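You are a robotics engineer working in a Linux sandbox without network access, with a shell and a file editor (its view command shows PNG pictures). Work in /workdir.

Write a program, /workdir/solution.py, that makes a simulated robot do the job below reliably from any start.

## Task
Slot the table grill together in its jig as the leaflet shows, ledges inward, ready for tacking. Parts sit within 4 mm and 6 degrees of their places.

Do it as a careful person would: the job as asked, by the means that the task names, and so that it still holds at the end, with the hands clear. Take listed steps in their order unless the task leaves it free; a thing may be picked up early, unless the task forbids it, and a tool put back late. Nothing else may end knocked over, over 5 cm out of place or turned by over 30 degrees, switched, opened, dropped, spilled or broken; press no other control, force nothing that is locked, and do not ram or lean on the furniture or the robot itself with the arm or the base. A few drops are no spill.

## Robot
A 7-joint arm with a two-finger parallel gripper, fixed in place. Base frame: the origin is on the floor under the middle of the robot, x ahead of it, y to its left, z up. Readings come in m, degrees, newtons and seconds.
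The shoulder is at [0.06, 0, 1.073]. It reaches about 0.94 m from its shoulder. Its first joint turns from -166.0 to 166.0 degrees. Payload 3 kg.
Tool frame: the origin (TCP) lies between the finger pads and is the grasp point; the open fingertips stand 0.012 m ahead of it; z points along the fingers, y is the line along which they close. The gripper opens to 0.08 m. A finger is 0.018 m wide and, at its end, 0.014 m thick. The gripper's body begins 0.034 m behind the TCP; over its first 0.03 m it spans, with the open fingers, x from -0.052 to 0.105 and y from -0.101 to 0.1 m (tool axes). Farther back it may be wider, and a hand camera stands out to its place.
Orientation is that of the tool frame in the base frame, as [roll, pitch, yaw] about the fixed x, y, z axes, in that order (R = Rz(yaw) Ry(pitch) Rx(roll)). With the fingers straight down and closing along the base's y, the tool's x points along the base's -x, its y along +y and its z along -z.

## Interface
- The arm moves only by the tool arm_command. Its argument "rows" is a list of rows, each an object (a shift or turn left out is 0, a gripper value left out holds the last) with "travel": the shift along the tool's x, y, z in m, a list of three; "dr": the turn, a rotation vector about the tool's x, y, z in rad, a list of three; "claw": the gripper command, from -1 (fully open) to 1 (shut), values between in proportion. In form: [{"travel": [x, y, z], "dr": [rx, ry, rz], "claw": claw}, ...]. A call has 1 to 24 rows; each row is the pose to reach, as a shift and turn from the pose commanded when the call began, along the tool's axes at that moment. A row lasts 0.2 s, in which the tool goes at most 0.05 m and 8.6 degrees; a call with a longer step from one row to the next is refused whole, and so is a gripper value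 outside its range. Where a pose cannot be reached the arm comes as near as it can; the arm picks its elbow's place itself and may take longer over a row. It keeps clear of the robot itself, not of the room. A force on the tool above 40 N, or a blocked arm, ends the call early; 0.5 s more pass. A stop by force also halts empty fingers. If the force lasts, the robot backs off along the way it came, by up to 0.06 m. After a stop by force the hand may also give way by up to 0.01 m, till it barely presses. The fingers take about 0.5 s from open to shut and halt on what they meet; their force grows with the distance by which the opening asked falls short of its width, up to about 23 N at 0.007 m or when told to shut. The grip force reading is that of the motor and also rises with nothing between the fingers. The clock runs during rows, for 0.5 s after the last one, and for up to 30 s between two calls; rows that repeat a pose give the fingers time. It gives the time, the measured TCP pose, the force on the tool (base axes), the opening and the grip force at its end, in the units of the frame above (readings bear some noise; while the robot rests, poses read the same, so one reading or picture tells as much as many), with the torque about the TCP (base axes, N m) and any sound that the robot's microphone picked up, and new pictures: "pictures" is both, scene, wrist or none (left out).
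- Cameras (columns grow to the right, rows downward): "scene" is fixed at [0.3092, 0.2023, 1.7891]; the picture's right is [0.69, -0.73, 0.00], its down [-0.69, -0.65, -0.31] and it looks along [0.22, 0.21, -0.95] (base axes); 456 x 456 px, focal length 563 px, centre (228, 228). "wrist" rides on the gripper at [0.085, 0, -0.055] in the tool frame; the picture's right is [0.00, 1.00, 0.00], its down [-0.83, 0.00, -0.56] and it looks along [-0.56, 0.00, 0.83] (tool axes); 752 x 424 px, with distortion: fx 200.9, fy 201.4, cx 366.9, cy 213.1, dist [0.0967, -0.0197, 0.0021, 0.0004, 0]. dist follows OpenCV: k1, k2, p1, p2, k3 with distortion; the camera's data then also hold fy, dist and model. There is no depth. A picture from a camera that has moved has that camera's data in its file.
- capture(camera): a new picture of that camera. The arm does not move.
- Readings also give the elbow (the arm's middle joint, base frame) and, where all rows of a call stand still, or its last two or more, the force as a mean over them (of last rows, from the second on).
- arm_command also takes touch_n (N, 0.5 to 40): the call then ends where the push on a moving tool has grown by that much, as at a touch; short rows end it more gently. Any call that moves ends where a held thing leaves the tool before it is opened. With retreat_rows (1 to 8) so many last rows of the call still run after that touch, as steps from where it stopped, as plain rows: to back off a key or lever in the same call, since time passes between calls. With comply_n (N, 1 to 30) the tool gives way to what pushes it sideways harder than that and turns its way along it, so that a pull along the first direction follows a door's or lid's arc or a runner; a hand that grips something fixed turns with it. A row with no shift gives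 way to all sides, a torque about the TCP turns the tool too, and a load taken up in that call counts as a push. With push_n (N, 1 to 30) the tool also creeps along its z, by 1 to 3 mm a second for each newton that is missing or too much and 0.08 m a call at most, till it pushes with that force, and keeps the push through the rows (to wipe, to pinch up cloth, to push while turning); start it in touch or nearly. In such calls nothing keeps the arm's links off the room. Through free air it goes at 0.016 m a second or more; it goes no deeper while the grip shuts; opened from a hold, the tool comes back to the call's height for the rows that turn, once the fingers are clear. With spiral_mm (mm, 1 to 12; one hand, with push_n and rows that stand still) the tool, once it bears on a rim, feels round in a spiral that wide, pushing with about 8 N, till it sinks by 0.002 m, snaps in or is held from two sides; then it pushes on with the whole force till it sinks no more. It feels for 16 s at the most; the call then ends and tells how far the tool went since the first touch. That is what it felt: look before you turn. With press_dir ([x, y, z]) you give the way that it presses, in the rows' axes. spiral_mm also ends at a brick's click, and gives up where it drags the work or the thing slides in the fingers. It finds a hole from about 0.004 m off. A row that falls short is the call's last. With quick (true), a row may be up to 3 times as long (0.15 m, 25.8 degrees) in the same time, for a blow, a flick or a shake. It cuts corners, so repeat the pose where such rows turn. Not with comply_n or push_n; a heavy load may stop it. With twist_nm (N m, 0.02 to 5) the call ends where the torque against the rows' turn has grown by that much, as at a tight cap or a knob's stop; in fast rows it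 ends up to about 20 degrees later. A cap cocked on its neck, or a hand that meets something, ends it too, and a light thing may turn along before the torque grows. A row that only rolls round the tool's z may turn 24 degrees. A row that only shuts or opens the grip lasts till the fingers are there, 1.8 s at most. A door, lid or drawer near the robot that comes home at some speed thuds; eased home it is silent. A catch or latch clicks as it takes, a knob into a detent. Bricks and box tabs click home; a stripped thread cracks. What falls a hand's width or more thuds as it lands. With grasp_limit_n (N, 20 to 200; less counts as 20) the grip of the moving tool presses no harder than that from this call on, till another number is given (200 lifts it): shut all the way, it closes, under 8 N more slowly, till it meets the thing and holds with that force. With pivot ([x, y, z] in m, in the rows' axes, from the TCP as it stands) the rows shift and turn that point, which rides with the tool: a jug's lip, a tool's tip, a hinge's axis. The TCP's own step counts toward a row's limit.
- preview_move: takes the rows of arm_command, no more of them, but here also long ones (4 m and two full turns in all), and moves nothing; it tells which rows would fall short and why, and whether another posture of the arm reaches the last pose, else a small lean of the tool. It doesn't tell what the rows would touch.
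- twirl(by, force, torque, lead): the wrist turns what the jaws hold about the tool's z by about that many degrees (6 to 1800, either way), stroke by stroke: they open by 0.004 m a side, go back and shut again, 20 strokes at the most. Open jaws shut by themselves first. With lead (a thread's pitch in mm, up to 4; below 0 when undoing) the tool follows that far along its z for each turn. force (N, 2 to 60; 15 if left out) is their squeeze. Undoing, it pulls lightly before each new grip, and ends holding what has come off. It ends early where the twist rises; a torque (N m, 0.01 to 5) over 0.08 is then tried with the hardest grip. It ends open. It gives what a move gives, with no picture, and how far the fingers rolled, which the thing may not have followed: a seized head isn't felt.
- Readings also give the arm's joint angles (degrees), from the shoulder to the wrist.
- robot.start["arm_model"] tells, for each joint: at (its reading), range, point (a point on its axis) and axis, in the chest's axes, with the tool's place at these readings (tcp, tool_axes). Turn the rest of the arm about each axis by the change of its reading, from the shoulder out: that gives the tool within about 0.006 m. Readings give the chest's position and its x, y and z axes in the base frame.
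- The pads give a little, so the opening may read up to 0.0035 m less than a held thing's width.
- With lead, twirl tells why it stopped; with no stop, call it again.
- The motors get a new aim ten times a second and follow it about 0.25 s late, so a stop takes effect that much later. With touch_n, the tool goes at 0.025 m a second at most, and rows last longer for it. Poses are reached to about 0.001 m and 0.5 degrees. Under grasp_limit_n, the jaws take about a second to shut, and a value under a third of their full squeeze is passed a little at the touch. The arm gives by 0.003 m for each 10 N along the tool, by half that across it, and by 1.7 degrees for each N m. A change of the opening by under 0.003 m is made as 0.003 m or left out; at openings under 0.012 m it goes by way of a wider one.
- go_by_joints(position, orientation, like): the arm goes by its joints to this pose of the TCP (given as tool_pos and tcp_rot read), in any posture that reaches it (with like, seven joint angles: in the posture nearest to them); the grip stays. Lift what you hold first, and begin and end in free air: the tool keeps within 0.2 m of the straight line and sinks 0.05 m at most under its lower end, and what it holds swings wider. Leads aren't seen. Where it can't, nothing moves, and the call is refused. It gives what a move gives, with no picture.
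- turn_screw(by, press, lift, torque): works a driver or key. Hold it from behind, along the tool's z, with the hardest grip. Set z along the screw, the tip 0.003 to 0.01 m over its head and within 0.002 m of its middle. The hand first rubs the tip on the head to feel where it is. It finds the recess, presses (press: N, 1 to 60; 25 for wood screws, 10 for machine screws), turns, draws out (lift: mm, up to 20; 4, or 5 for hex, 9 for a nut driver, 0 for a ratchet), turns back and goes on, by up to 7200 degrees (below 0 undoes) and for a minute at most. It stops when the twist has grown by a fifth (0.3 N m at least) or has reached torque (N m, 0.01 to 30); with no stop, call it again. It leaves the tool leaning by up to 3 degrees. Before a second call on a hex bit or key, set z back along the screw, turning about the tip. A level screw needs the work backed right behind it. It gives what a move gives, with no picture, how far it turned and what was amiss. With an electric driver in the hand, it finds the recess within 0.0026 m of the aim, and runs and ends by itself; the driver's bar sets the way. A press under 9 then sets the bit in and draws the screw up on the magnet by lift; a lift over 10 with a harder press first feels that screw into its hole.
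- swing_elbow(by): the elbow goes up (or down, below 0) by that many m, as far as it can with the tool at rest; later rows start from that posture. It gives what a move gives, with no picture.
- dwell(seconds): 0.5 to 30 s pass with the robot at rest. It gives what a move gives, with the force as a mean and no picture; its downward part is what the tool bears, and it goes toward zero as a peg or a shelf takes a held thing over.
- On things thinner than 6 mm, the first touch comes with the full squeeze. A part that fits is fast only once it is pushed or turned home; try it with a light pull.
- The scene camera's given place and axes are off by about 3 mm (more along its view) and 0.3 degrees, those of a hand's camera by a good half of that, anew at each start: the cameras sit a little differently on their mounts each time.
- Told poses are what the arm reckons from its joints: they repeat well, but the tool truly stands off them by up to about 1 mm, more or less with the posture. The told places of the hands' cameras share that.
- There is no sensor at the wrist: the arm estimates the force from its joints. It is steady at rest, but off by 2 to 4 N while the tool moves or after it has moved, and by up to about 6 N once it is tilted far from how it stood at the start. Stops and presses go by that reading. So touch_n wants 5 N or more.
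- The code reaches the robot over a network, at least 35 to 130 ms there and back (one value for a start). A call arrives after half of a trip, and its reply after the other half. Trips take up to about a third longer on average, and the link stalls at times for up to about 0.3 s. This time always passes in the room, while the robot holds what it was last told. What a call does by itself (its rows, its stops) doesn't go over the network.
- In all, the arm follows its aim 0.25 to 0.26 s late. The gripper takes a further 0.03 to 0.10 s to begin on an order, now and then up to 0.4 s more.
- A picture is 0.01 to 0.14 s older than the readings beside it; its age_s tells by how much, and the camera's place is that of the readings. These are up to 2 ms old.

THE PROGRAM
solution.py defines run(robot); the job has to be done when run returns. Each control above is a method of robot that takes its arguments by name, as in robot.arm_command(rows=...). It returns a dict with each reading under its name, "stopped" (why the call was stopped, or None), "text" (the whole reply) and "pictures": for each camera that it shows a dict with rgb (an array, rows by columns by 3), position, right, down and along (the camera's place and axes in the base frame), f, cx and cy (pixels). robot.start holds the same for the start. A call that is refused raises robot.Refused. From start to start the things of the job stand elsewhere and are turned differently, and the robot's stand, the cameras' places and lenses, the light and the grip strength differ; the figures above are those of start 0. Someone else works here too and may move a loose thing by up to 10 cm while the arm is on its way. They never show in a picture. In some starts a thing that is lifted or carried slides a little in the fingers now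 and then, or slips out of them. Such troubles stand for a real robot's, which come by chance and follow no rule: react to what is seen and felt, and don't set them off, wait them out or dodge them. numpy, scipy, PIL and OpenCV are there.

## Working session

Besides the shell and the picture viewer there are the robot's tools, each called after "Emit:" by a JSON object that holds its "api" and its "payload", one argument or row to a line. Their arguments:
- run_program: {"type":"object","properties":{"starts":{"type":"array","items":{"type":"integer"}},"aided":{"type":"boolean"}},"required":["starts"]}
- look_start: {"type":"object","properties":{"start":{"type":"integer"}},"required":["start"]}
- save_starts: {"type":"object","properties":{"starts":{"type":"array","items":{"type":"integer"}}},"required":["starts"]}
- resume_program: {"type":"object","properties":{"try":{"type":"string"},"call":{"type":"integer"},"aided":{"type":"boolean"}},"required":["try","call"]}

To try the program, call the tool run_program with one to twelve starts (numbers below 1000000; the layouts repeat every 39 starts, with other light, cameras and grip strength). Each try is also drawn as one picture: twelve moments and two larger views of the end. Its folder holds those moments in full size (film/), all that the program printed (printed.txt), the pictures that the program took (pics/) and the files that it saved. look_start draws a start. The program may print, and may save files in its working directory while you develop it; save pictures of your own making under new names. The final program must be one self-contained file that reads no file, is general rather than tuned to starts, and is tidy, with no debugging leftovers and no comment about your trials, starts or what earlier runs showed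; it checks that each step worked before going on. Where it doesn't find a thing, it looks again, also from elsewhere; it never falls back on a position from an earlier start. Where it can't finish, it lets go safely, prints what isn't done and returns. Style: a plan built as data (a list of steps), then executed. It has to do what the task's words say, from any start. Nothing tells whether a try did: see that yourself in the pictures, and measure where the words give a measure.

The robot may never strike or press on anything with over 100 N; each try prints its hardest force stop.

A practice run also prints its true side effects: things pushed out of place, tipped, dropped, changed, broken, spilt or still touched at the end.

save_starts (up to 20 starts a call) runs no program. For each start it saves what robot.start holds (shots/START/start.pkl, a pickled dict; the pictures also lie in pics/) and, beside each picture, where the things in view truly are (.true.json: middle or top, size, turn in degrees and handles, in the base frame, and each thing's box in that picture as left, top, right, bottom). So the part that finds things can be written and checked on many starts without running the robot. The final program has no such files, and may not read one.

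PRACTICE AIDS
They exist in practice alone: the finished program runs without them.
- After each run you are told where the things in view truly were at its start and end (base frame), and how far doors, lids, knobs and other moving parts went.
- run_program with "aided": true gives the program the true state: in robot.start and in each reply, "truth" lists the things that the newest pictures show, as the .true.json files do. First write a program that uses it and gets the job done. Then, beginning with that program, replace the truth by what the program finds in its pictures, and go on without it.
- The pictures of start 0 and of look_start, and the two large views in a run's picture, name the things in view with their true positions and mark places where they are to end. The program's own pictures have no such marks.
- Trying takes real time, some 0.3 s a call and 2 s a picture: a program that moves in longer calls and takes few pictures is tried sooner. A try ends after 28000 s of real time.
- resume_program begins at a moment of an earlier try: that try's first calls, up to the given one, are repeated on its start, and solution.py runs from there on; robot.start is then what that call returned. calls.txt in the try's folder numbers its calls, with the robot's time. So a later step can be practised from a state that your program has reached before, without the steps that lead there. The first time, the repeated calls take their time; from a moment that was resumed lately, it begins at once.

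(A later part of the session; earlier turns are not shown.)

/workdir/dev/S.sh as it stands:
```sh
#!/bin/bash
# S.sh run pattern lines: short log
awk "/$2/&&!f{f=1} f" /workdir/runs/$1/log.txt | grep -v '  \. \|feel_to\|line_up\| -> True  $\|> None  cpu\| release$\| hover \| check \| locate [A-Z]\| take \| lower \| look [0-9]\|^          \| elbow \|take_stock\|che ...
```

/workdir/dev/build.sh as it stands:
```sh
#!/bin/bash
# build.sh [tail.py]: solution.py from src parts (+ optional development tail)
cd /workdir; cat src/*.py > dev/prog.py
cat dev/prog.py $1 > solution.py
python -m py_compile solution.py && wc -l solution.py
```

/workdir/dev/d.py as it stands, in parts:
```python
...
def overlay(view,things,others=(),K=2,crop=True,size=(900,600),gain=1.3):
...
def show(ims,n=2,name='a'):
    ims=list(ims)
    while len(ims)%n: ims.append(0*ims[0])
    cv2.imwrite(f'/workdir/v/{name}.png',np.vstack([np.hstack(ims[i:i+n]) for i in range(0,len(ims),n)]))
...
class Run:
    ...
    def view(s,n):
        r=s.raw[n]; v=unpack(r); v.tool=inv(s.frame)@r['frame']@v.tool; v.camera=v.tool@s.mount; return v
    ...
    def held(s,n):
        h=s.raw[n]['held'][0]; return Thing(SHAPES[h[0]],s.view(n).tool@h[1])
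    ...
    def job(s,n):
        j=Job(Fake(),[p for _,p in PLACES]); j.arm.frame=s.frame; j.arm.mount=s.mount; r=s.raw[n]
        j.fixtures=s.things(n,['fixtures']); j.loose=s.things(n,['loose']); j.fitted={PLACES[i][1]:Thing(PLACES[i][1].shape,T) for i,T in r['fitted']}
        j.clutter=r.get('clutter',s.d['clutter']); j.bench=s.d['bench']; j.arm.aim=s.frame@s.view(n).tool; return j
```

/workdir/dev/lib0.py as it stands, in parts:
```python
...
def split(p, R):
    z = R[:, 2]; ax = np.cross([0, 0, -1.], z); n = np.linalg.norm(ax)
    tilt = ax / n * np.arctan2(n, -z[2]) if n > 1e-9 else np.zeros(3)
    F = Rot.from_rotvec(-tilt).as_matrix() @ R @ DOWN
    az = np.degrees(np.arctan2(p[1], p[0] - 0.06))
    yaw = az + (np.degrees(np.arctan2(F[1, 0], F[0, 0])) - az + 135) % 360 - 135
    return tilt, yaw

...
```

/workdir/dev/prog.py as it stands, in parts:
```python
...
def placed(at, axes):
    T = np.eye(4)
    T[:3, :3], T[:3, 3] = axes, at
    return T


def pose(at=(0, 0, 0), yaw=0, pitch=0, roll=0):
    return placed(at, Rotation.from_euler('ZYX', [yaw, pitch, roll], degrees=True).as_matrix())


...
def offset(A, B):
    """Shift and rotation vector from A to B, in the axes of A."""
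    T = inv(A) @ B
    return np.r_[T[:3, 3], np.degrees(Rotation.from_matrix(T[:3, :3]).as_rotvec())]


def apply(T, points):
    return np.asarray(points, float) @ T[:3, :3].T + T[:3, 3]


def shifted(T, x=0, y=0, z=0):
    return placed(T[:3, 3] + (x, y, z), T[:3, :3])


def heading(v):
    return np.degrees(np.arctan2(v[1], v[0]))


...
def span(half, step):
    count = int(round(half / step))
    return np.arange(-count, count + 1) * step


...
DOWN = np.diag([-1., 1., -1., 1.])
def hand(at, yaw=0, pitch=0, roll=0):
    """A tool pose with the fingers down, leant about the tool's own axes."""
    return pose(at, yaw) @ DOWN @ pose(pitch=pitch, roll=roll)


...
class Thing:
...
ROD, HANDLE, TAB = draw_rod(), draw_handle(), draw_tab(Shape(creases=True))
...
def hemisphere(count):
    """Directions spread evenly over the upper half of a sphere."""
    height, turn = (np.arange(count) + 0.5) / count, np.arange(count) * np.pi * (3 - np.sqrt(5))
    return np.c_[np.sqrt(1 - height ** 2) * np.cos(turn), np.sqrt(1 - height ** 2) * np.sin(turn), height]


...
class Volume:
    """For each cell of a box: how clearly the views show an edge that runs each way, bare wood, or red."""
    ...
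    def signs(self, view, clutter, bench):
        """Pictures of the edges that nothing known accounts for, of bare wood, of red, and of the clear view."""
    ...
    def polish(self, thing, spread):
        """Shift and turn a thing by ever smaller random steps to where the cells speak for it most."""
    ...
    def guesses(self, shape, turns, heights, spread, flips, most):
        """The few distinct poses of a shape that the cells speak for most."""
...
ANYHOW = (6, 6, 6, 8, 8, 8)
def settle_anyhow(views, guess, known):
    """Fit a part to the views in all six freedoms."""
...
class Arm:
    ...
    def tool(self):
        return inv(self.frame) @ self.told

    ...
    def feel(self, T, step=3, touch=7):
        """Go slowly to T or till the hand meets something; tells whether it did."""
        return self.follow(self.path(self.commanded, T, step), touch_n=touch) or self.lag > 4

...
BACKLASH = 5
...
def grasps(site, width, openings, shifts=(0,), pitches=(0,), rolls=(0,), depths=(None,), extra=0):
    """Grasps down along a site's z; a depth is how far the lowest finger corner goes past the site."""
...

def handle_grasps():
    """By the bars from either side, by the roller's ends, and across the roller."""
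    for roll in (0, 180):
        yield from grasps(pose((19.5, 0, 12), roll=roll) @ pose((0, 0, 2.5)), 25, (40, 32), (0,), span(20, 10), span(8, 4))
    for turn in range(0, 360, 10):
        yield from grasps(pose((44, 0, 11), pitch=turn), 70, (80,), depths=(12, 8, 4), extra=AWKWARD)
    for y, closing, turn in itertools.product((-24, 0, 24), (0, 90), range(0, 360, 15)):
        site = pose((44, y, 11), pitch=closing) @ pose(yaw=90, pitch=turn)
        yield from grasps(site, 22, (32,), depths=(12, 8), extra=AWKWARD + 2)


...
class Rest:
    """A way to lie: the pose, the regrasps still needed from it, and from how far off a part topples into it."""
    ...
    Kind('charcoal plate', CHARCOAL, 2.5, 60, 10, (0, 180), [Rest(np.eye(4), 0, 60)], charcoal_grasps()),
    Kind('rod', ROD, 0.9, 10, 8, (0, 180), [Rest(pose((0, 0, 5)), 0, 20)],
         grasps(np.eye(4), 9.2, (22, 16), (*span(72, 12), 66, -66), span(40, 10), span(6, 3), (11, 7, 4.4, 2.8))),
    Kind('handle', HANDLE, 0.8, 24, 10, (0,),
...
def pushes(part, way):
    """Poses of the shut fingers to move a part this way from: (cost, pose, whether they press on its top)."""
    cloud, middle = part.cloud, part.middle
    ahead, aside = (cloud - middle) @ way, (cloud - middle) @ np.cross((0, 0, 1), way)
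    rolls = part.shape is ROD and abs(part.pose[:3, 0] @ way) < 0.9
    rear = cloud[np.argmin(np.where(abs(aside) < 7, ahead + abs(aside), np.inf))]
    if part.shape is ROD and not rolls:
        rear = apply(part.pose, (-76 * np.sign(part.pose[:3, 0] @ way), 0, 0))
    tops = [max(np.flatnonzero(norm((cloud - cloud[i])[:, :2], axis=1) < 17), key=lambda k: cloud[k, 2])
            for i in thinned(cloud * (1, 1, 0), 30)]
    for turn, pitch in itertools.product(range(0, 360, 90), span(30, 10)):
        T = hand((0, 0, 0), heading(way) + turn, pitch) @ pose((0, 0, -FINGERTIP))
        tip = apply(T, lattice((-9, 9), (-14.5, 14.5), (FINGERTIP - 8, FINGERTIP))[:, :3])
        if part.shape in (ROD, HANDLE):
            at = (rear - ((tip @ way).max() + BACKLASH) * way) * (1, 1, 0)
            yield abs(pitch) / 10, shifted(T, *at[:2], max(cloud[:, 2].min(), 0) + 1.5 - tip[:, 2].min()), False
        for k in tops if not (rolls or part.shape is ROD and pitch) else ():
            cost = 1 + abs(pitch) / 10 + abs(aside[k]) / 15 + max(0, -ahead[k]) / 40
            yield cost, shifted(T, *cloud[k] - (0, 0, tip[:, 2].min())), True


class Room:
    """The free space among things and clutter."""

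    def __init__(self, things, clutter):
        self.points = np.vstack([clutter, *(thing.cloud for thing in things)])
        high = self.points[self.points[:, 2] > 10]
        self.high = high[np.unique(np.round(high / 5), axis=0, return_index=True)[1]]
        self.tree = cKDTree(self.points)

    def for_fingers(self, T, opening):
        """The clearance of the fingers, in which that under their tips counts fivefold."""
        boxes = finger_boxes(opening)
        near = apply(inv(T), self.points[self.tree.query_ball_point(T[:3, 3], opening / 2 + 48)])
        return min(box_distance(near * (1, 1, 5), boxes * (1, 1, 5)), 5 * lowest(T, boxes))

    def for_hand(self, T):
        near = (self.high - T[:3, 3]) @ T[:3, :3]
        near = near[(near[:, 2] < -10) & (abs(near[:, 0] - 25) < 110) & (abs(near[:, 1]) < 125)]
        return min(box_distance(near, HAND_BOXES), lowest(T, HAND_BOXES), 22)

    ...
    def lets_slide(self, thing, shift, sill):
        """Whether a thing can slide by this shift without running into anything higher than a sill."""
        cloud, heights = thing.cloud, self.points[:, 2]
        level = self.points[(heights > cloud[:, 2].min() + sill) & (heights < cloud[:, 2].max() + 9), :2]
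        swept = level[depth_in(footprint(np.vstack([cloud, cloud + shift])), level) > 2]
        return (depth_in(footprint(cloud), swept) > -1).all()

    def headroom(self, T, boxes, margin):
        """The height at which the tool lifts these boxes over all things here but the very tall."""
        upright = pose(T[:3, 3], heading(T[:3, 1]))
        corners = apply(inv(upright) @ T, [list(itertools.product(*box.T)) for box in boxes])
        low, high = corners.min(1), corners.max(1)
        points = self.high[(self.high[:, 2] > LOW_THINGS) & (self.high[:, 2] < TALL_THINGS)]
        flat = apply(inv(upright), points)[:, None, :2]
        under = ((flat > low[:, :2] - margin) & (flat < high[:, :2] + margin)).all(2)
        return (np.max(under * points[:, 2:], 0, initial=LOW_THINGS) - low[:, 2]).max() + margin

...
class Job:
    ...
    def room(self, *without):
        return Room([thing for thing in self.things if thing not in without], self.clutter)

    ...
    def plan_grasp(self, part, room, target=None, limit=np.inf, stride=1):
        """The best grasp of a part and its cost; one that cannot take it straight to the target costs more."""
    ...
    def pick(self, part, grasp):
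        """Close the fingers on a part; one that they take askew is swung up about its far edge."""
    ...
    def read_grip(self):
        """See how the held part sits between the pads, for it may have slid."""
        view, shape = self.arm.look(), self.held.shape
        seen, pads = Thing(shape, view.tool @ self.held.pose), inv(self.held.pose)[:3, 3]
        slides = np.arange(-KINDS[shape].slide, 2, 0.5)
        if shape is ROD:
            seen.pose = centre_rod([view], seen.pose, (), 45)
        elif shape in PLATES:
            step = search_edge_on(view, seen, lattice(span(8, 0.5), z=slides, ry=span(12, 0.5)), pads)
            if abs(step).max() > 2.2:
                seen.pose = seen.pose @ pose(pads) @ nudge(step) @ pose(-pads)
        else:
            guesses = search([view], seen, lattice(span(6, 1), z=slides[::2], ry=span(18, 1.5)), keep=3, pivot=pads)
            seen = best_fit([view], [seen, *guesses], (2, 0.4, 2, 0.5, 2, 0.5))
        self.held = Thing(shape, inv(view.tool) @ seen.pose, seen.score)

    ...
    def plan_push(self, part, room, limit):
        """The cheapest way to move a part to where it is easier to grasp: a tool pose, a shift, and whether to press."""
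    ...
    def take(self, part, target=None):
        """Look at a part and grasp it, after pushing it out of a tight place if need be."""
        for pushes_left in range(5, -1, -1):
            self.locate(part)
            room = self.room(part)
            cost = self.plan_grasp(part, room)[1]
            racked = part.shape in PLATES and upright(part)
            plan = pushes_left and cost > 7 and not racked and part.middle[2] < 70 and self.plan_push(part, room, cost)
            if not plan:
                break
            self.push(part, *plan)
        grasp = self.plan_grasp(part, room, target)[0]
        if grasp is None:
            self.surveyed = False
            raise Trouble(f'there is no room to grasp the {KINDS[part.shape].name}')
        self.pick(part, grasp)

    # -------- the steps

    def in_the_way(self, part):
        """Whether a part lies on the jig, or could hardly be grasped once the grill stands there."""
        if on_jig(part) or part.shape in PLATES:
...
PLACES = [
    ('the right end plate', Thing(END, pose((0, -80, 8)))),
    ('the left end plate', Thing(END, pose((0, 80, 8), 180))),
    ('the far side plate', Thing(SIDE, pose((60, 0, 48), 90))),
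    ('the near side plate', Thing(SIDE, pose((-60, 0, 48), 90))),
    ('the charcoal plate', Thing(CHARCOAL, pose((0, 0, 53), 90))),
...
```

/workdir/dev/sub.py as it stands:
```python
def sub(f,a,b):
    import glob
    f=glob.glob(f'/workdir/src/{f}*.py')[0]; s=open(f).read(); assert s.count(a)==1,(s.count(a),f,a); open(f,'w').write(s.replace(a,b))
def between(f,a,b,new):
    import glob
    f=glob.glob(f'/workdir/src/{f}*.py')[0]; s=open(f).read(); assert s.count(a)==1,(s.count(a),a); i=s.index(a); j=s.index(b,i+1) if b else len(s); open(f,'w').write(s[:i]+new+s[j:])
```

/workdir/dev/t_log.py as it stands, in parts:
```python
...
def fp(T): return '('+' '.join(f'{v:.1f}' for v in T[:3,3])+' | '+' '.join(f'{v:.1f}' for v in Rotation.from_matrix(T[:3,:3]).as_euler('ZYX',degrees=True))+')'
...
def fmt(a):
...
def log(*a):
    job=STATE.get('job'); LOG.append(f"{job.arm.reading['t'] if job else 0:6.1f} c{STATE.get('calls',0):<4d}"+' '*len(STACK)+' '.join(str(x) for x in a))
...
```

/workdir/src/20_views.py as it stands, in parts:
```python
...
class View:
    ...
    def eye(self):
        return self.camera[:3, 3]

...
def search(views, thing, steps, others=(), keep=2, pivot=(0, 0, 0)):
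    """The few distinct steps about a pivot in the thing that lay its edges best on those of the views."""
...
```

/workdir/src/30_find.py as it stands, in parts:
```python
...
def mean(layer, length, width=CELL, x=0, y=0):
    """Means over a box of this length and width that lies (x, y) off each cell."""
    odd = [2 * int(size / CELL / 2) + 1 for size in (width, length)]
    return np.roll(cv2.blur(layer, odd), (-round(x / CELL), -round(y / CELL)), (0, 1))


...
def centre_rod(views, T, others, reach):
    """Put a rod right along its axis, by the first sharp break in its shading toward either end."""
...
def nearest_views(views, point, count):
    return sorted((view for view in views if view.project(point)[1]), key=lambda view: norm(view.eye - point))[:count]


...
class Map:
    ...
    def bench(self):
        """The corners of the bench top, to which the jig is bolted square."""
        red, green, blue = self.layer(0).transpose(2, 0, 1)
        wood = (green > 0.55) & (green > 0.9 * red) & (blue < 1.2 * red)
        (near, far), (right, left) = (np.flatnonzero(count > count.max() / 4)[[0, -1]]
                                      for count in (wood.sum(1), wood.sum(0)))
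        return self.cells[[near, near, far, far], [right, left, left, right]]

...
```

```bash
cd /workdir/dev; cat > b_.py <<'EOF'
from sub import *
between('50','class Room:','    def for_fingers','''def sparse(points):
    points = points[points[:, 2] > 10]
    return points[np.unique(np.round(points / 5), axis=0, return_index=True)[1]]


class Room:
    """The free space among things and clutter; the hand comes from above, so for it all things reach down to the bench."""

    def __init__(self, things, clutter):
        solid = np.vstack([thing.cloud for thing in things])
        self.points, solid = np.vstack([clutter, solid]), sparse(solid)
        self.high = sparse(np.vstack([clutter, *(solid - (0, 0, drop) for drop in range(0, 120, 20))]))
        self.tree = cKDTree(self.points)

''')
sub('50','''    def headroom(''','''    def way_out(self, thing):
        """The shortest level shift that brings a thing out from under whatever hangs over it."""
        cloud = thing.cloud
        over = cKDTree(self.points[self.points[:, 2] > cloud[:, 2].max() + 5, :2])
        for length in range(0, 100, 8):
            shifts = [length * pose(yaw=turn)[:3, 0] for turn in range(0, 360, 30 if length else 360)]
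            gaps = [over.query((cloud[::3] + shift)[:, :2], distance_upper_bound=30)[0].min() for shift in shifts]
            for k in np.argsort(gaps)[::-1]:
                if gaps[k] > (6 if length else 3) and self.lets_slide(thing, shifts[k], 7):
                    return shifts[k]
        return np.zeros(3)

    def headroom(''')
sub('50','''def handle_grasps():''','''def rod_grasps():
    """Anywhere along it, and with the fingers barely open for one that lies among its fellows on the grill."""
    yield from grasps(np.eye(4), 9.2, (22, 16), (*span(72, 12), 66, -66), span(40, 10), span(6, 3), (11, 7, 4.4, 2.8))
    yield from grasps(np.eye(4), 9.2, (13.4,), span(36, 12), span(20, 10), (0,), (11, 7), 3)


def handle_grasps():''')
sub('50',""", [Rest(pose((0, 0, 5)), 0, 20)],
         grasps(np.eye(4), 9.2, (22, 16), (*span(72, 12), 66, -66), span(40, 10), span(6, 3), (11, 7, 4.4, 2.8))),""",""", [Rest(pose((0, 0, 5)), 0, 20)], rod_grasps()),""")
sub('60',"""        self.pick(part, grasp)

""","""        self.pick(part, grasp)
        shift = room.way_out(Thing(part.shape, self.arm.tool @ self.held.pose))
        if shift.any():
            self.arm.feel(shifted(self.arm.commanded, *shift[:2], 8), 5)

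""")
EOF
python b_.py; ./build.sh dev/t_log.py; cat > a_.py <<'EOF'
from d import *
for name,n,T in (('033_start243',102,hand((-126,44.5,14.5))),('033_start242',125,hand((-112,58,16.4),2.9,-23.3,0.9))):
    r=Run(name); j=r.job(n); part=min(j.loose,key=lambda p:norm(p.at-T[:3,3])); t=time.time(); room=j.room(part); print(time.time()-t,len(room.high))
    print(name,fmt(part),round(room.for_hand(T),1),room.way_out(part))
    g,c=j.plan_grasp(part,room,PLACES[-1][1]); print(c,g and fp(part.pose@g.pose@DOWN))
    p=j.plan_push(part,room,c); print(p and (fp(p[0]@DOWN),p[1],p[2]))
r=Run('033_start242'); n=[i for i in range(137,145) if 'locate' in r.raw[i]['stack']][-1]; j=r.job(n); part=j.loose[0]; print(fmt(part)); room=j.room(part)
g,c=j.plan_grasp(part,room,PLACES[-3][1]); print(c,g and fp(part.pose@g.pose@DOWN),room.way_out(part))
import glob
for f in sorted(glob.glob('/workdir/runs/033_*')+glob.glob('/workdir/runs/029_*')):
    r=Run(f.split('/')[-1]); seen=set()
    for n,v in enumerate(r.raw[:-1]):
        if 'locate' in v['stack'] and 'locate' not in r.raw[n+1]['stack']:
            j=r.job(n)
            for part in j.loose:
                key=tuple(np.round(part.at/10))+(len(j.fitted)>3,)
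                if key not in seen:
                    seen.add(key); w=j.room(part).way_out(part)
                    if w.any(): print(f[-12:],n,fmt(part),w)
EOF
python a_.py
```

```text
2373 solution.py
0.5564570426940918 21447
033_start243 HANDLE(-106.4 44.5 0.0 | 179.7 -0.1 -0.1)s0.00 -6.8 [0. 0. 0.]
7.711908337812819 (-150.3 44.7 15.4 | -0.3 0.1 0.1)
('(-140.2 -9.8 13.8 | -0.0 0.0 0.0)', array([ 0., 60.,  0.]), False)
0.058912038803100586 20762
033_start242 HANDLE(-66.8 60.8 26.8 | -177.6 33.4 -1.8)s0.00 3.1 [-24.   0.   0.]
15.667030379185572 (-112.8 58.3 19.4 | 2.8 -23.4 1.6)
None
ROD(14.5 56.4 109.1 | -0.1 0.1 0.0)s0.00
15.934042209498516 (26.5 56.4 114.3 | -0.1 0.1 0.0) [0. 0. 0.]
029_start101 64 ROD(-124.3 -195.2 20.3 | -0.4 -0.4 0.0)s0.00 [-0. -8.  0.]
029_start101 104 HANDLE(-98.7 4.9 23.8 | -62.9 -24.1 -80.0)s0.00 [-32.   0.   0.]
033_start234 19 ROD(-132.2 -332.2 5.3 | 0.0 0.1 -0.0)s0.00 [-0. -8.  0.]
033_start234 41 ROD(-132.2 -332.2 5.3 | 0.0 0.1 -0.0)s0.00 [-0. -8.  0.]
033_start238 18 ROD(-141.7 -372.4 5.3 | 0.3 0.3 0.0)s0.00 [0. 8. 0.]
033_start238 55 ROD(-142.0 -372.5 5.0 | 0.4 -0.0 -0.0)s0.00 [0. 8. 0.]
033_start242 125 HANDLE(-66.8 60.8 26.8 | -177.6 33.4 -1.8)s0.00 [-24.   0.   0.]
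033_start243 78 ROD(-125.0 -123.9 5.4 | 2.4 0.0 0.0)s0.00 [-4.   -6.93  0.  ]
```

```bash
cd /workdir/dev; python - <<'EOF'
from sub import *
sub('50',"self.points[:, 2] > cloud[:, 2].max() + 5, :2]","self.points[:, 2] > max(cloud[:, 2].max() + 5, 45), :2]")
EOF
./build.sh dev/t_log.py; cat > a_.py <<'EOF'
from d import *
r=Run('033_start243')
for n in range(108,128): print(n,r.raw[n]['stack'][-2:],fp(r.view(n).tool@DOWN))
j=r.job(113); known=j.things; known=[t for t in known if t not in j.loose]
for ns in (range(110,112),range(114,126)):
    views=r.views(ns)
    volume=Volume(views,(-186,-145,-2),(214,255,170),known,j.first_clutter,j.bench)
    turns=[pose(yaw=heading(way),pitch=-np.degrees(np.arcsin(way[2])))[:3,:3] for way in hemisphere(500)]
    gs=volume.guesses(ROD,turns,(-2,118),ANYHOW,[np.eye(4)],10)
    for g in gs[:6]: print(fmt(g),fmt(settle_anyhow(views,g,known)))
EOF
python a_.py
```

```text
2373 solution.py
108 ['check_grill', 'check'] (-0.5 81.4 169.8 | 0.1 -0.3 -0.0)
109 ['check_grill', 'check'] (-0.5 30.9 169.8 | 0.1 -0.2 -0.0)
110 ['take', 'locate'] (15.0 110.6 167.9 | 0.1 -0.3 -0.0)
111 ['take', 'locate'] (13.1 0.1 167.2 | 0.1 -0.3 -0.0)
112 ['survey', 'check_grill'] (-0.8 29.7 175.0 | 0.1 -0.2 -0.0)
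113 ['survey', 'check_grill'] (-0.2 -29.9 174.9 | 0.1 -0.2 -0.0)
114 ['survey'] (58.9 60.4 189.4 | -0.1 9.7 0.1)
115 ['survey'] (60.2 -129.7 190.1 | -0.1 9.7 0.1)
116 ['survey'] (29.8 -289.7 189.8 | -0.1 9.7 0.1)
117 ['survey'] (-30.1 -419.3 189.7 | -0.1 9.7 0.1)
118 ['survey'] (-139.9 -329.8 189.7 | -0.1 9.8 0.1)
119 ['survey'] (-149.9 -90.1 190.0 | -0.1 9.7 0.1)
120 ['survey'] (-150.5 159.8 190.3 | -0.1 9.7 0.1)
121 ['survey'] (-10.9 260.2 190.2 | -0.1 9.7 0.1)
122 ['survey'] (-40.2 60.2 189.7 | -0.1 9.7 0.1)
123 ['survey'] (-39.7 -79.9 189.9 | -0.2 9.7 0.1)
124 ['survey'] (-110.6 59.7 189.7 | 135.0 10.3 -0.2)
125 ['survey'] (-109.9 -200.0 190.3 | 135.0 10.2 -0.2)
126 ['survey', 'check_grill'] (-0.5 30.2 175.4 | -179.9 0.0 -0.0)
127 ['survey', 'check_grill'] (-0.2 -30.1 174.9 | -179.9 0.0 -0.0)
ROD(121.0 79.7 77.9 | -93.0 -0.1 1.7)s77.61 ROD(123.9 78.3 79.7 | -92.8 -0.3 0.0)s0.15
ROD(108.6 75.5 87.7 | 94.8 -6.1 -11.2)s71.76 ROD(110.1 88.2 90.4 | 95.0 -5.9 0.0)s0.18
ROD(129.0 82.8 72.3 | 97.3 -8.2 -7.2)s71.25 ROD(132.7 74.7 72.8 | 97.8 -7.4 0.0)s0.11
ROD(130.5 79.1 71.1 | 103.2 -11.9 -3.1)s70.44 ROD(133.9 76.1 72.1 | 103.4 -11.7 0.0)s0.13
ROD(135.0 79.7 67.2 | 107.1 -14.6 -8.9)s70.14 ROD(123.5 125.6 81.2 | 107.8 -13.5 0.0)s0.11
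ROD(138.8 83.7 64.4 | 110.9 -18.0 -2.6)s69.40 ROD(127.4 118.5 77.3 | 107.9 -22.5 0.0)s0.10
ROD(198.7 -74.4 11.0 | 89.6 -2.7 2.7)s62.75 ROD(200.1 -74.9 9.3 | 89.9 -3.0 0.0)s0.04
ROD(204.6 97.3 15.3 | 89.2 -2.3 5.3)s62.70 ROD(208.4 120.1 9.4 | 87.6 -0.1 -0.0)s0.04
ROD(198.3 97.0 21.7 | 96.2 -7.5 -7.9)s62.41 ROD(205.6 37.4 14.5 | 94.9 -7.3 0.0)s0.04
ROD(193.7 -69.1 16.3 | 85.1 2.6 0.9)s60.95 ROD(195.9 -75.1 13.4 | 86.1 0.7 0.0)s0.05
ROD(198.7 93.7 20.6 | 91.4 -3.5 -5.5)s60.34 ROD(202.7 82.5 12.9 | 89.6 -2.3 0.0)s0.05
ROD(200.6 113.8 19.8 | 95.9 -6.9 2.3)s59.88 ROD(202.8 123.8 14.5 | 94.3 -6.1 0.0)s0.05
```

```bash
cd /workdir/dev; cat > a_.py <<'EOF'
from d import *
r=Run('033_start243')
j=r.job(113); known=j.things; known=[t for t in known if t not in j.loose]
mid=apply(inv(r.frame),(443,418,822)); print(mid)
turns=[pose(yaw=heading(way),pitch=-np.degrees(np.arcsin(way[2])))[:3,:3] for way in hemisphere(500)]
ims=[]
for ns in (range(110,112),range(114,126)):
    views=r.views(ns)
    volume=Volume(views,(-186,-145,-2),(214,255,170),known,j.first_clutter,j.bench)
    gs=sorted((volume.polish(Thing(ROD,placed(mid,t)),(1,1,1,3,3,3)) for t in turns[380:]),key=lambda t:-t.score)
    for g in gs[:2]: s=settle_anyhow(views,g,known); print(fmt(g),fmt(s))
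    for v in nearest_views(views,mid,2):
        sg=volume.signs(v,j.first_clutter,j.bench); e=np.clip(abs(sg[:6]).sum(0)*200,0,255).astype(np.uint8)
        im=overlay(v,[s],crop=False,size=(752,424)); im[...,2]=np.maximum(im[...,2],e); ims.append(im)
show(ims)
EOF
python a_.py
```

```text
[-66.58  42.61  82.16]
ROD(-61.0 41.0 81.0 | -100.9 -50.2 -16.2)s13.94 ROD(-63.5 27.9 95.0 | -100.9 -50.2 0.0)s0.15
ROD(-64.5 42.0 82.3 | -106.9 -40.3 1.1)s10.65 ROD(-62.3 36.5 85.0 | -106.8 -40.3 0.0)s0.11
ROD(-62.6 42.2 80.1 | -100.8 -75.5 16.0)s1.76 ROD(-65.4 41.3 95.0 | -100.4 -73.0 0.0)s0.27
ROD(-62.0 41.9 80.4 | -101.2 -75.5 6.3)s1.75 ROD(-65.5 40.8 96.3 | -101.9 -72.6 0.0)s0.27
```

View /workdir/v/a.png

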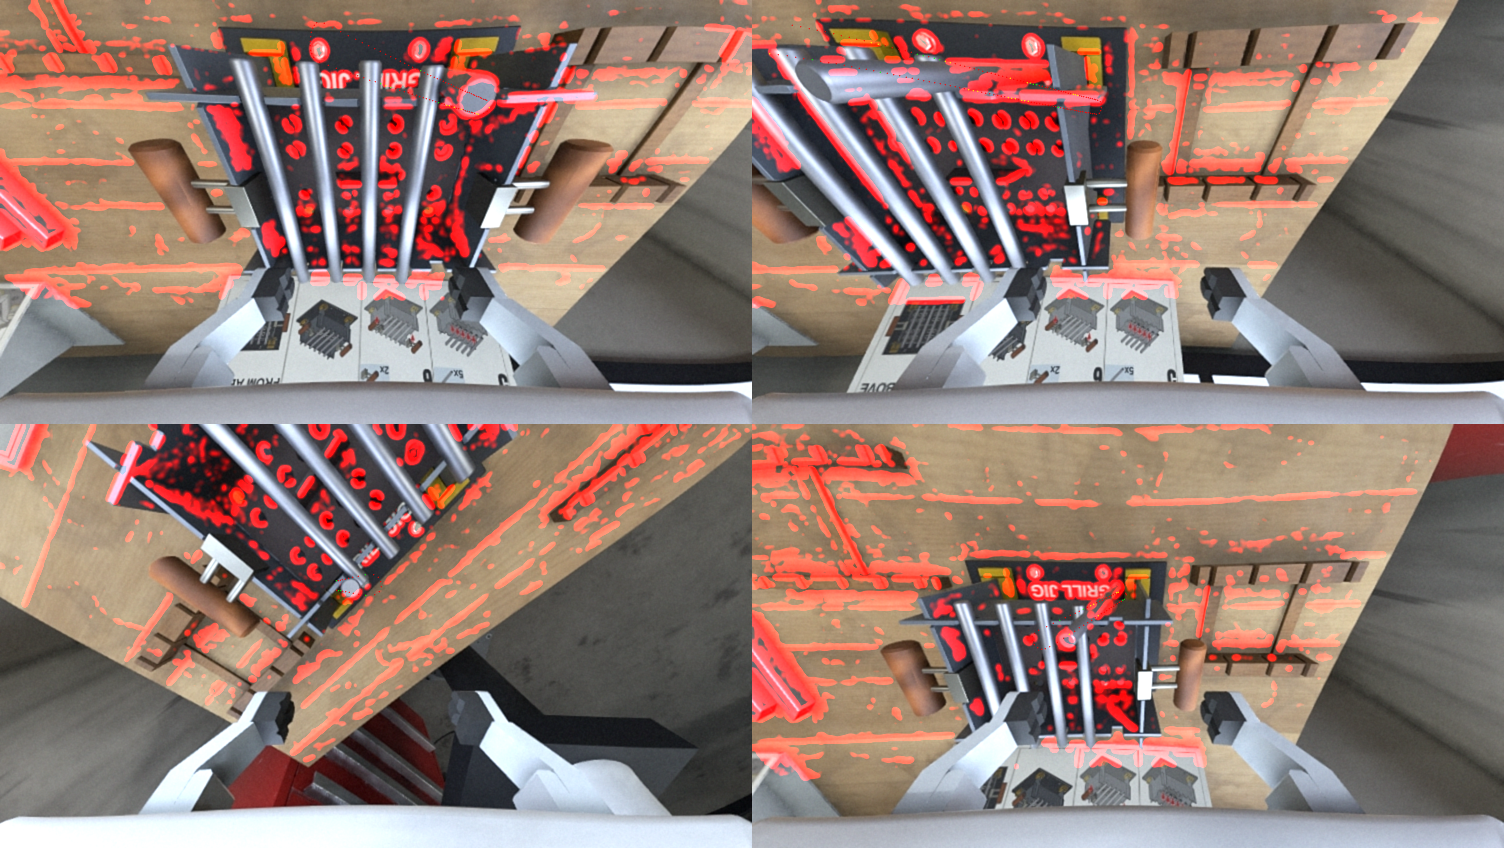

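```bash
cd /workdir; grep -B4 -A1 "STOP.*passed its limit" runs/033_start238/log.txt | sed 's/stopped in row/r/; s/the force on the tool passed its limit at//; s/(the readings are from after the stop)//' | cut -c1-175; grep -B6 "met something" runs/033_start239/log.txt | head -7 | cut -c1-170
```

```text
 689.6 c293       . 1 tool(-242.9 23.9 45.8 | -91.0 19.8 0.1) F [0.6, 1.8, 0.8] gap 22.2 0.0N J [72, 7, -23, 164, 75, 23, 21]
 690.4 c294       . 1 tool(-241.8 24.3 45.8 | -91.0 19.8 0.1) F [-0.5, 1.6, 0.5] gap 22.2 0.0N J [72, 8, -23, 164, 75, 23, 21]
 692.5 c295       . 8 tool(-241.6 23.9 18.7 | -91.0 19.8 0.1) F [-0.5, 0.9, 0.7] gap 22.2 0.1N J [70, 15, -20, 160, 85, 25, 11]
 694.7 c296       STOP r 8: touch tool(-241.8 24.2 15.2 | -91.0 19.8 0.1) F [2.4, 0.7, 0.4] gap 22.2 []
 695.7 c297       STOP r 2:  40 N  tool(-242.7 24.1 18.1 | -91.1 19.7 0.1) F [0.0, 1.0, 1.3] gap 9.2 []
 696.3 c298       STOP r 1:  40 N  tool(-242.5 24.5 15.3 | -91.0 19.8 0.2) F [0.2, 1.0, 0.4] gap 9.2 []
 696.3 c298  take -> None  cpu 4
--
 822.0 c362       . 6 tool(-129.2 72.4 145.0 | -0.3 -0.2 -0.1) F [1.0, 0.4, 0.7] gap 79.9 0.0N J [70, -3, -17, 155, -2, 27, 9]
 822.8 c363    look 105 tool(-129.3 72.1 144.8 | -0.2 -0.2 0.0) gap 79.9
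 822.8 c363   plan_push HANDLE(-100.7 16.5 -0.1 | 179.8 0.0 -0.0)s0.55 room 7.21
 822.8 c363   pick HANDLE(-100.7 16.5 -0.1 | 179.8 0.0 -0.0)s0.55 G(19.5 0.0 14.5 | 180.0 0.0 0.0) o40 w25 a0 c0.1
 829.0 c364       STOP r 11:  41 N  tool(-113.8 17.4 64.5 | -0.2 -4.7 0.2) F [1.0, -0.3, 1.7] gap 40.0 []
 829.0 c364   pick !! Bumped the arm was stopped (r 11:  41 N ; the commanded pose is now the measured one)
 146.8 c57     elbow [8.6, -21.3, 54.0, 166.5, 35.1, 31.2, -195.4] -> [15.7, -18.7, 45.4, 167.1, 28.3, 29.3, -190.8] None tool(-204.0 -30.6 144.8 | -179.9 -0.0 -0.2) lag 
 148.6 c58        . 6 tool(-93.6 -35.5 144.3 | -179.9 -0.1 -0.2) F [-2.7, -0.3, -0.8] gap 79.9 0.1N J [0, 3, 49, 148, -4, 29, -170]
 149.3 c59     look 21 tool(-93.8 -35.3 144.4 | -179.9 0.1 -0.3) gap 79.9
 149.3 c59    pick HANDLE(-149.9 -61.1 0.1 | 87.9 0.0 0.1)s0.58 G(19.5 0.0 14.5 | 0.0 10.0 0.0) o40 w25 a0 c0.7
 155.6 c60        . 21 tool(-149.6 -41.3 45.9 | 87.9 9.9 0.3) F [-0.9, 0.7, -0.1] gap 39.8 0.1N J [7, 19, 37, 150, -58, 25, -33]
 157.2 c61        STOP stopped in row 5: touch tool(-148.7 -41.3 34.6 | 87.9 9.9 0.3) F [-0.6, -1.3, 0.7] gap 39.8 []
 157.2 c61    pick !! Trouble the fingers met something on their way down
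```

```bash
cd /workdir/dev; python resume.py 033_start243 101
```

```text
2383 solution.py
033_start243 call ['346', '799.2', 's', 'arm_command'] ['fit', 'take', 'locate']
```

Emit:
{"api": "resume_program", "payload": {
  "try": "033_start243",
  "call": 346
}}

```text
start 243: the program ran to its end; ended at 901 s after 50 calls; force stops 0; side effects: none; picture: runs/034_start243/film.png
truly, at the start (base frame, m): end plate middle [0.358, 0.568, 0.798], turned 45.0 degrees; side plate middle [0.296, 0.631, 0.778], turned 45.0 degrees; grill handle middle [0.357, 0.355, 0.752], turned -42.0 degrees; end plate middle [0.388, 0.538, 0.798], turned 45.0 degrees; side plate middle [0.326, 0.6, 0.778], turned 45.0 degrees; grill handle middle [0.45, 0.239, 0.752], turned 178.0 degrees; charcoal plate middle [0.758, 0.356, 0.754], turned -37.0 degrees; grill rod middle [0.496, 0.391, 0.753], turned 66.0 degrees; grill rod middle [0.569, 0.209, 0.76], turned 45.0 degrees; grill rod middle [0.598, 0.18, 0.76], turned 45.0 degrees; grill rod middle [0.717, 0.252, 0.745], turned 147.0 degrees; grill rod middle [0.64, 0.068, 0.745], turned -140.0 degrees
truly, at the end (base frame, m): end plate middle [0.467, 0.487, 0.8], turned -135.0 degrees; side plate middle [0.478, 0.393, 0.82], turned 135.0 degrees; grill handle middle [0.446, 0.509, 0.84], turned 135.0 degrees; end plate middle [0.572, 0.383, 0.8], turned 45.0 degrees; side plate middle [0.562, 0.477, 0.82], turned 135.0 degrees; grill handle middle [0.594, 0.361, 0.84], turned -45.0 degrees; charcoal plate middle [0.52, 0.436, 0.807], turned -45.0 degrees; grill rod middle [0.501, 0.455, 0.849], turned 45.0 degrees; grill rod middle [0.56, 0.396, 0.849], turned 45.0 degrees; grill rod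 middle [0.541, 0.415, 0.849], turned 45.0 degrees; grill rod middle [0.52, 0.435, 0.849], turned 45.0 degrees; grill rod middle [0.478, 0.473, 0.849], turned -135.0 degrees; leaflet middle [0.745, 0.639, 0.873], turned -48.0 degrees; long mitred tube middle [0.822, 0.182, 0.75], turned 45.0 degrees; short mitred tube middle [0.698, 0.059, 0.75], turned 45.0 degrees
fit the left handle: the fingers met something on their way down
The grill is slotted together.
time 901.1 cpu 15 views 12 calls 50
```

```bash
cd /workdir/dev; ./S.sh 034_start243 'fit' 40; grep "inspect" ../runs/034_start243/log.txt | cut -c1-150; grep "inspect ROD(0.0 56" ../runs/033_start243/log.txt | head -1 | cut -c1-150; grep -B3 "met something" ../runs/034_start243/log.txt | head -4 | cut -c1-170;  python resume.py 033_start242 124
```

```text
804 push HANDLE(-106 44 0 | 179 0 -0)s0.54 (-140 -9 13 | 180 0 180) [ 0. 60. 0.] False
829 push HANDLE(-103 100 0 | 174 0 -0)s0.54 (-139 63 13 | 180 0 180) [ 0. 30. 0.] False
836 push !! the fingers met something on their way down
843 push HANDLE(-103 99 0 | 174 0 0)s0.54 (-145 114 33 | 180 0 180) [ 0. 30. 0.] True
863 pick HANDLE(-101 129 0 | 175 0 0)s0.54 G(19 0 14 | 0 0 0) o40 w25 a0 c0.0
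875 put HANDLE(0 80 89 | 90 0 0)s0.00 24 None
881 read_grip -> None HANDLE(19 0 13 | 179 -2 179)s0.79 
899 withdraw
 892.6 c45    inspect HANDLE(0.0 80.0 89.0 | 90.0 0.0 0.0)s0.00 [v9] -> HANDLE(-0.0 80.0 88.6 | 89.8 2.7 -0.1)s0.57 OK 
 899.5 c49   inspect ROD(0.0 -56.0 109.0 | 0.0 0.0 0.0)s0.00 [v10, v11] -> ROD(1.2 -56.2 108.2 | 0.1 -0.7 0.0)s0.97 OK 
 899.5 c49   inspect ROD(0.0 -28.0 109.0 | 0.0 0.0 0.0)s0.00 [v10, v11] -> ROD(1.2 -28.2 108.5 | -0.2 -0.3 0.0)s0.99 OK 
 899.5 c49   inspect ROD(0.0 0.0 109.0 | 0.0 0.0 0.0)s0.00 [v10, v11] -> ROD(0.8 -0.3 108.7 | -0.2 0.5 0.0)s0.98 OK 
 899.5 c49   inspect ROD(0.0 28.0 109.0 | 0.0 0.0 0.0)s0.00 [v10, v11] -> ROD(2.0 27.7 107.7 | -0.1 -1.5 -0.0)s0.97 OK 
 899.5 c49   inspect ROD(0.0 56.0 109.0 | 0.0 0.0 0.0)s0.00 [v10, v11] -> ROD(-2.2 56.8 107.3 | -0.3 -0.7 0.0)s0.97 OK 
 899.5 c49   inspect HANDLE(0.0 -80.0 89.0 | -90.0 0.0 0.0)s0.00 [v10, v11] -> HANDLE(-0.2 -80.1 89.1 | -90.0 2.7 0.1)s0.60 OK 
 899.5 c49   inspect HANDLE(0.0 80.0 89.0 | 90.0 0.0 0.0)s0.00 [v10, v11] -> HANDLE(0.3 80.0 89.0 | 89.7 2.8 -0.3)s0.53 OK 
 758.6 c326   inspect ROD(0.0 56.0 109.0 | 0.0 0.0 0.0)s0.00 [v96] -> ROD(-2.7 56.8 109.0 | -0.2 0.0 0.0)s0.99 OK 
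 829.5 c14    push HANDLE(-103.9 100.1 -0.1 | 174.9 0.1 -0.0)s0.54 (-139.3 63.2 13.8 | 180.0 0.0 180.0) [ 0. 30.  0.] False
 835.2 c15        . 13 tool(-139.0 63.0 35.9 | -0.1 -0.2 -0.2) F [0.0, 1.4, 1.2] gap 0.0 23.7N J [50, 25, 0, 136, 0, 17, 5]
 836.4 c16        STOP stopped in row 3: touch tool(-138.8 62.8 34.0 | -0.1 -0.2 -0.1) F [-0.7, 2.2, 1.1] gap 0.0 []
 836.4 c16    push !! Trouble the fingers met something on their way down
2383 solution.py
033_start242 call ['399', '927.1', 's', 'arm_command'] ['fit', 'take', 'locate']
```

```bash
cd /workdir/dev; cat > b_.py <<'EOF'
from sub import *
sub('50',"""    cloud, middle = part.cloud, part.middle
    ahead, aside = (cloud - middle) @ way, (cloud - middle) @ np.cross((0, 0, 1), way)
""","""    cloud, left = part.cloud, np.cross((0, 0, 1), way)
    ahead, aside = (cloud - part.middle) @ way, (cloud - part.middle) @ left
""")
sub('50',"""            at = (rear - ((tip @ way).max() + BACKLASH) * way) * (1, 1, 0)
""","""            lane = cloud[abs((cloud - rear) @ left) < (tip @ left).max() + 2]
            at = rear + (((lane - rear) @ way).min() - (tip @ way).max() - BACKLASH) * way
""")
EOF
python b_.py; cat > a_.py <<'EOF'
import re,glob,numpy as np
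rows=[]
for f in sorted(glob.glob('/workdir/runs/029_*/log.txt')+glob.glob('/workdir/runs/03[0-3]_*/log.txt')):
    pk=rd=None
    for l in open(f):
        if m:=re.search(r'pick ROD\(.*G\((\S+) \S+ \S+ \| (\S+) (\S+)',l): pk=float(m[1])*(1 if abs(float(m[2]))<90 else -1); pit=float(m[3]); rd=None
        if m:=re.search(r'read_grip -> None ROD\((\S+) \S+ \S+ \| (\S+) (\S+)',l): rd=float(m[1]); 
        if m:=re.search(r'look (\d+) tool\(\S+ \S+ \S+ \| (\S+)',l):
            if rd is None: yaw=float(m[2]); vn=int(m[1])
        if (m:=re.search(r'inspect ROD.* -> ROD\((\S+)',l)) and rd is not None:
            x=float(m[1])*(-1 if abs(yaw)<90 else 1)
            rows.append((f.split('/')[-2],vn,pk,pit,rd,x)); rd=None
a=np.array([r[2:] for r in rows]); d=a[:,2]-a[:,0]; x=a[:,3]
print(len(a),'placed err: mean %.2f sd %.2f max %.1f'%(x.mean(),x.std(),abs(x).max()))
print('if pick used: mean %.2f sd %.2f'%((x+d).mean(),(x+d).std()),np.sort(abs(x+d))[-8:])
print('half: sd %.2f'%(x+d/2).std(),np.sort(abs(x+d/2))[-8:])
for r,dd in zip(rows,d):
    if abs(r[5])>1.7 or abs(r[5]+dd)>1.7: print(r,round(r[5]+dd,1))
EOF
python a_.py
```

```text
63 placed err: mean -0.38 sd 0.64 max 2.7
if pick used: mean -0.37 sd 1.05 [1.4 1.7 1.8 1.9 2.  3.2 3.3 4.3]
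half: sd 0.69 [1.2  1.2  1.2  1.25 1.4  1.95 2.   2.15]
('029_start101', 69, -12.0, 0.0, -11.2, 1.0) 1.8
('029_start95', 75, 1.6, 10.0, -0.9, -0.7) -3.2
('029_start99', 100, 13.6, 10.0, 11.3, -1.0) -3.3
('033_start238', 90, 3.7, 20.0, -0.9, 0.3) -4.3
('033_start239', 92, 1.2, 10.0, -0.3, -0.5) -2.0
('033_start239', 100, 34.1, -10.0, 36.0, 0.0) 1.9
('033_start243', 95, 24.0, 0.0, 21.0, 2.7) -0.3
```

```bash
cd /workdir/dev; python - <<'EOF'
from sub import *
sub('60',"""            seen.pose = centre_rod([view], seen.pose, (), 45)
""","""            slid = offset(seen.pose, centre_rod([view], seen.pose, (), 45))[0]
            seen.pose = seen.pose @ pose((slid if abs(slid) > 4 else slid / 2, 0, 0))
""")
EOF
python resume.py 033_start242 124
```

```text
2385 solution.py
033_start242 call ['399', '927.1', 's', 'arm_command'] ['fit', 'take', 'locate']
```

Emit:
{"api": "resume_program", "payload": {
  "try": "033_start242",
  "call": 399
}}

```text
start 242: the program ran to its end; ended at 1016 s after 41 calls; force stops 0; side effects: none; picture: runs/035_start242/film.png
truly, at the start (base frame, m): end plate middle [0.705, 0.099, 0.798], turned 0.0 degrees; side plate middle [0.705, 0.187, 0.778], turned 0.0 degrees; grill handle middle [0.568, -0.057, 0.752], turned 162.0 degrees; end plate middle [0.705, 0.056, 0.798], turned 0.0 degrees; side plate middle [0.705, 0.144, 0.778], turned 0.0 degrees; grill handle middle [0.541, 0.07, 0.752], turned 127.0 degrees; charcoal plate middle [0.828, -0.369, 0.754], turned -87.0 degrees; grill rod middle [0.729, -0.374, 0.745], turned -95.0 degrees; grill rod middle [0.883, -0.136, 0.745], turned -51.0 degrees; grill rod middle [0.6, -0.345, 0.76], turned 0.0 degrees; grill rod middle [0.534, -0.172, 0.745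], turned 49.0 degrees; grill rod middle [0.715, -0.201, 0.753], turned 53.0 degrees; job card middle [0.31, 0.42, 0.96], turned 0.0 degrees; top tool cabinet drawer middle [0.15, 0.441, 0.872], slid to 0.0 (shut 0.0, open 0.375)
truly, at the end (base frame, m): end plate middle [0.725, -0.036, 0.8], turned -180.0 degrees; side plate middle [0.665, -0.11, 0.82], turned 90.0 degrees; grill handle middle [0.726, -0.214, 0.84], turned -90.0 degrees; end plate middle [0.725, -0.184, 0.8], turned 0.0 degrees; side plate middle [0.785, -0.11, 0.82], turned 90.0 degrees; grill handle middle [0.725, -0.005, 0.84], turned 90.0 degrees; charcoal plate middle [0.725, -0.11, 0.807], turned -90.0 degrees; grill rod middle [0.725, -0.167, 0.849], turned -180.0 degrees; grill rod middle [0.725, -0.11, 0.849], turned -180.0 degrees; grill rod middle [0.725, -0.138, 0.849], turned 0.0 degrees; grill rod middle [0.725, -0.054, 0.849], turned 0.0 degrees; grill rod middle [0.726, -0.083, 0.849], turned 0.0 degrees; leaflet middle [1.028, -0.131, 0.873], turned -88.0 degrees; long mitred tube middle [0.76, -0.502, 0.75], turned 0.0 degrees; short mitred tube middle [0.585, -0.502, 0.75], turned 0.0 degrees
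truly, parts that move: top tool cabinet drawer slides from 0 (shut) to 375 (open) mm: 0 at the start, 0 to 0 on the way, 0 at the end
The grill is slotted together.
time 1015.7 cpu 21 views 10 calls 41
```

```bash
cd /workdir/dev; python resume.py 033_start242 137
```

```text
2385 solution.py
033_start242 call ['448', '1029.5', 's', 'arm_command'] ['fit', 'take', 'locate']
```

Emit:
{"api": "resume_program", "payload": {
  "try": "033_start242",
  "call": 448
}}

```text
start 242: the program ran to its end; ended at 1295 s after 119 calls; force stops 2, the hardest at 45 N; side effects: none; picture: runs/036_start242/film.png
truly, at the start (base frame, m): end plate middle [0.705, 0.099, 0.798], turned 0.0 degrees; side plate middle [0.705, 0.187, 0.778], turned 0.0 degrees; grill handle middle [0.568, -0.057, 0.752], turned 162.0 degrees; end plate middle [0.705, 0.056, 0.798], turned 0.0 degrees; side plate middle [0.705, 0.144, 0.778], turned 0.0 degrees; grill handle middle [0.541, 0.07, 0.752], turned 127.0 degrees; charcoal plate middle [0.828, -0.369, 0.754], turned -87.0 degrees; grill rod middle [0.729, -0.374, 0.745], turned -95.0 degrees; grill rod middle [0.883, -0.136, 0.745], turned -51.0 degrees; grill rod middle [0.6, -0.345, 0.76], turned 0.0 degrees; grill rod middle [0.534, -0.172, 0.745], turned 49.0 degrees; grill rod middle [0.715, -0.201, 0.753], turned 53.0 degrees; job card middle [0.31, 0.42, 0.96], turned 0.0 degrees; top tool cabinet drawer middle [0.15, 0.441, 0.872], slid to 0.0 (shut 0.0, open 0.375)
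truly, at the end (base frame, m): end plate middle [0.725, -0.036, 0.8], turned -180.0 degrees; side plate middle [0.665, -0.11, 0.82], turned 90.0 degrees; grill handle middle [0.725, -0.215, 0.84], turned -90.0 degrees; end plate middle [0.725, -0.184, 0.8], turned 0.0 degrees; side plate middle [0.785, -0.11, 0.82], turned 90.0 degrees; grill handle middle [0.726, -0.005, 0.84], turned 90.0 degrees; charcoal plate middle [0.725, -0.11, 0.807], turned -90.0 degrees; grill rod middle [0.725, -0.167, 0.849], turned -180.0 degrees; grill rod middle [0.725, -0.11, 0.849], turned -180.0 degrees; grill rod middle [0.725, -0.138, 0.849], turned 0.0 degrees; grill rod middle [0.725, -0.054, 0.849], turned 0.0 degrees; grill rod middle [0.726, -0.083, 0.849], turned 0.0 degrees; leaflet middle [1.028, -0.131, 0.873], turned -88.0 degrees; long mitred tube middle [0.76, -0.502, 0.75], turned 0.0 degrees; short mitred tube middle [0.585, -0.502, 0.75], turned 0.0 degrees
truly, parts that move: top tool cabinet drawer slides from 0 (shut) to 375 (open) mm: 0 at the start, 0 to 0 on the way, 0 at the end
fit the right handle: the handle is not where it was
The grill is slotted together.
time 1295.5 cpu 92 views 43 calls 119
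```

```bash
cd /workdir/dev; ./S.sh 036_start242 'fit' 40; grep -B3 -A1 "STOP.*passed its limit" ../runs/036_start242/log.txt | sed 's/stopped in row/r/; s/the force on the tool passed its limit at//; s/(the readings are from after the stop)//' | cut -c1-155
```

```text
1031 pick ROD(0 56 108 | 0 0 0)s0.96 G(-36 0 5 | 0 0 0) o13 w9 a0 c5.1
1052 put ROD(0 56 109 | 0 0 0)s0.00 10 None
1054 read_grip -> None ROD(-35 0 5 | 180 0 180)s0.00 
1066 inspect HANDLE(0 -80 89 | -90 0 0)s0.00 [v4, v5] -> HANDLE(5 -74 85 | -90 -1 2)s0.06 NO 
1072 inspect HANDLE(0 -80 89 | -90 0 0)s0.00 [v6] -> HANDLE(-5 -78 92 | -90 0 -0)s0.10 NO 
1075 inspect HANDLE(0 -80 89 | -90 0 0)s0.00 [v6, v7, v8] -> HANDLE(0 -80 88 | -90 0 -0)s0.09 NO 
1075 inspect HANDLE(0 80 89 | 90 0 0)s0.00 [v4, v5] -> HANDLE(-1 82 85 | 90 0 0)s0.16 NO 
1079 inspect HANDLE(0 80 89 | 90 0 0)s0.00 [v9] -> HANDLE(0 78 85 | 89 0 0)s0.17 NO 
1083 inspect HANDLE(0 80 89 | 90 0 0)s0.00 [v9, v10, v11] -> HANDLE(0 86 80 | 88 -4 2)s0.18 NO 
1087 inspect HANDLE(0 -80 89 | -90 0 0)s0.00 [v12] -> HANDLE(-6 -81 85 | -90 0 0)s0.10 NO 
1091 inspect HANDLE(0 -80 89 | -90 0 0)s0.00 [v12, v13, v14] -> HANDLE(0 -81 87 | -90 0 -0)s0.09 NO 
1096 strays HANDLE [ 0 -109.2] [HANDLE(-4 -95 6 | 77 -75 12)s0.46, HANDLE(-1 -117 15 | 129 -69 144)s0.43]
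1112 strays HANDLE [ -2 -99.8] [HANDLE(-78 36 58 | -144 25 -132)s0.34, HANDLE(-62 21 52 | -161 9 -132)s0.33]
1112 locate !! the handle is not where it was
1170 strays HANDLE [0 86.1] [HANDLE(-66 62 26 | -174 33 -0)s0.57, HANDLE(-66 63 29 | -176 32 -9)s0.46]
1170 strays HANDLE [ -4 -95.7] [HANDLE(-66 62 26 | -175 33 -0)s0.54, HANDLE(-67 63 30 | -177 32 -12)s0.42]
1209 strays HANDLE [-96 59.4] [HANDLE(-66 62 26 | -175 33 -0)s0.53, HANDLE(-93 58 6 | 175 -65 -170)s0.31]
1209 pick HANDLE(-66 62 26 | -175 33 -0)s0.57 G(42 0 19 | 180 10 0) o80 w70 a0 c7.4
1236 put HANDLE(0 -80 89 | -90 0 0)s0.00 24 None
1245 read_grip -> None HANDLE(-44 0 10 | 0 -10 -179)s0.69 
1264 pick HANDLE(-169 160 0 | 127 0 0)s0.41 G(19 0 14 | 0 0 0) o40 w25 a0 c0.0
1272 put HANDLE(0 80 89 | 90 0 0)s0.00 24 None
1277 read_grip -> None HANDLE(18 0 14 | -179 0 179)s0.75 
1293 withdraw
```

```bash
cd /workdir/dev; ./build.sh dev/t_log.py
```

```text
2375 solution.py
```

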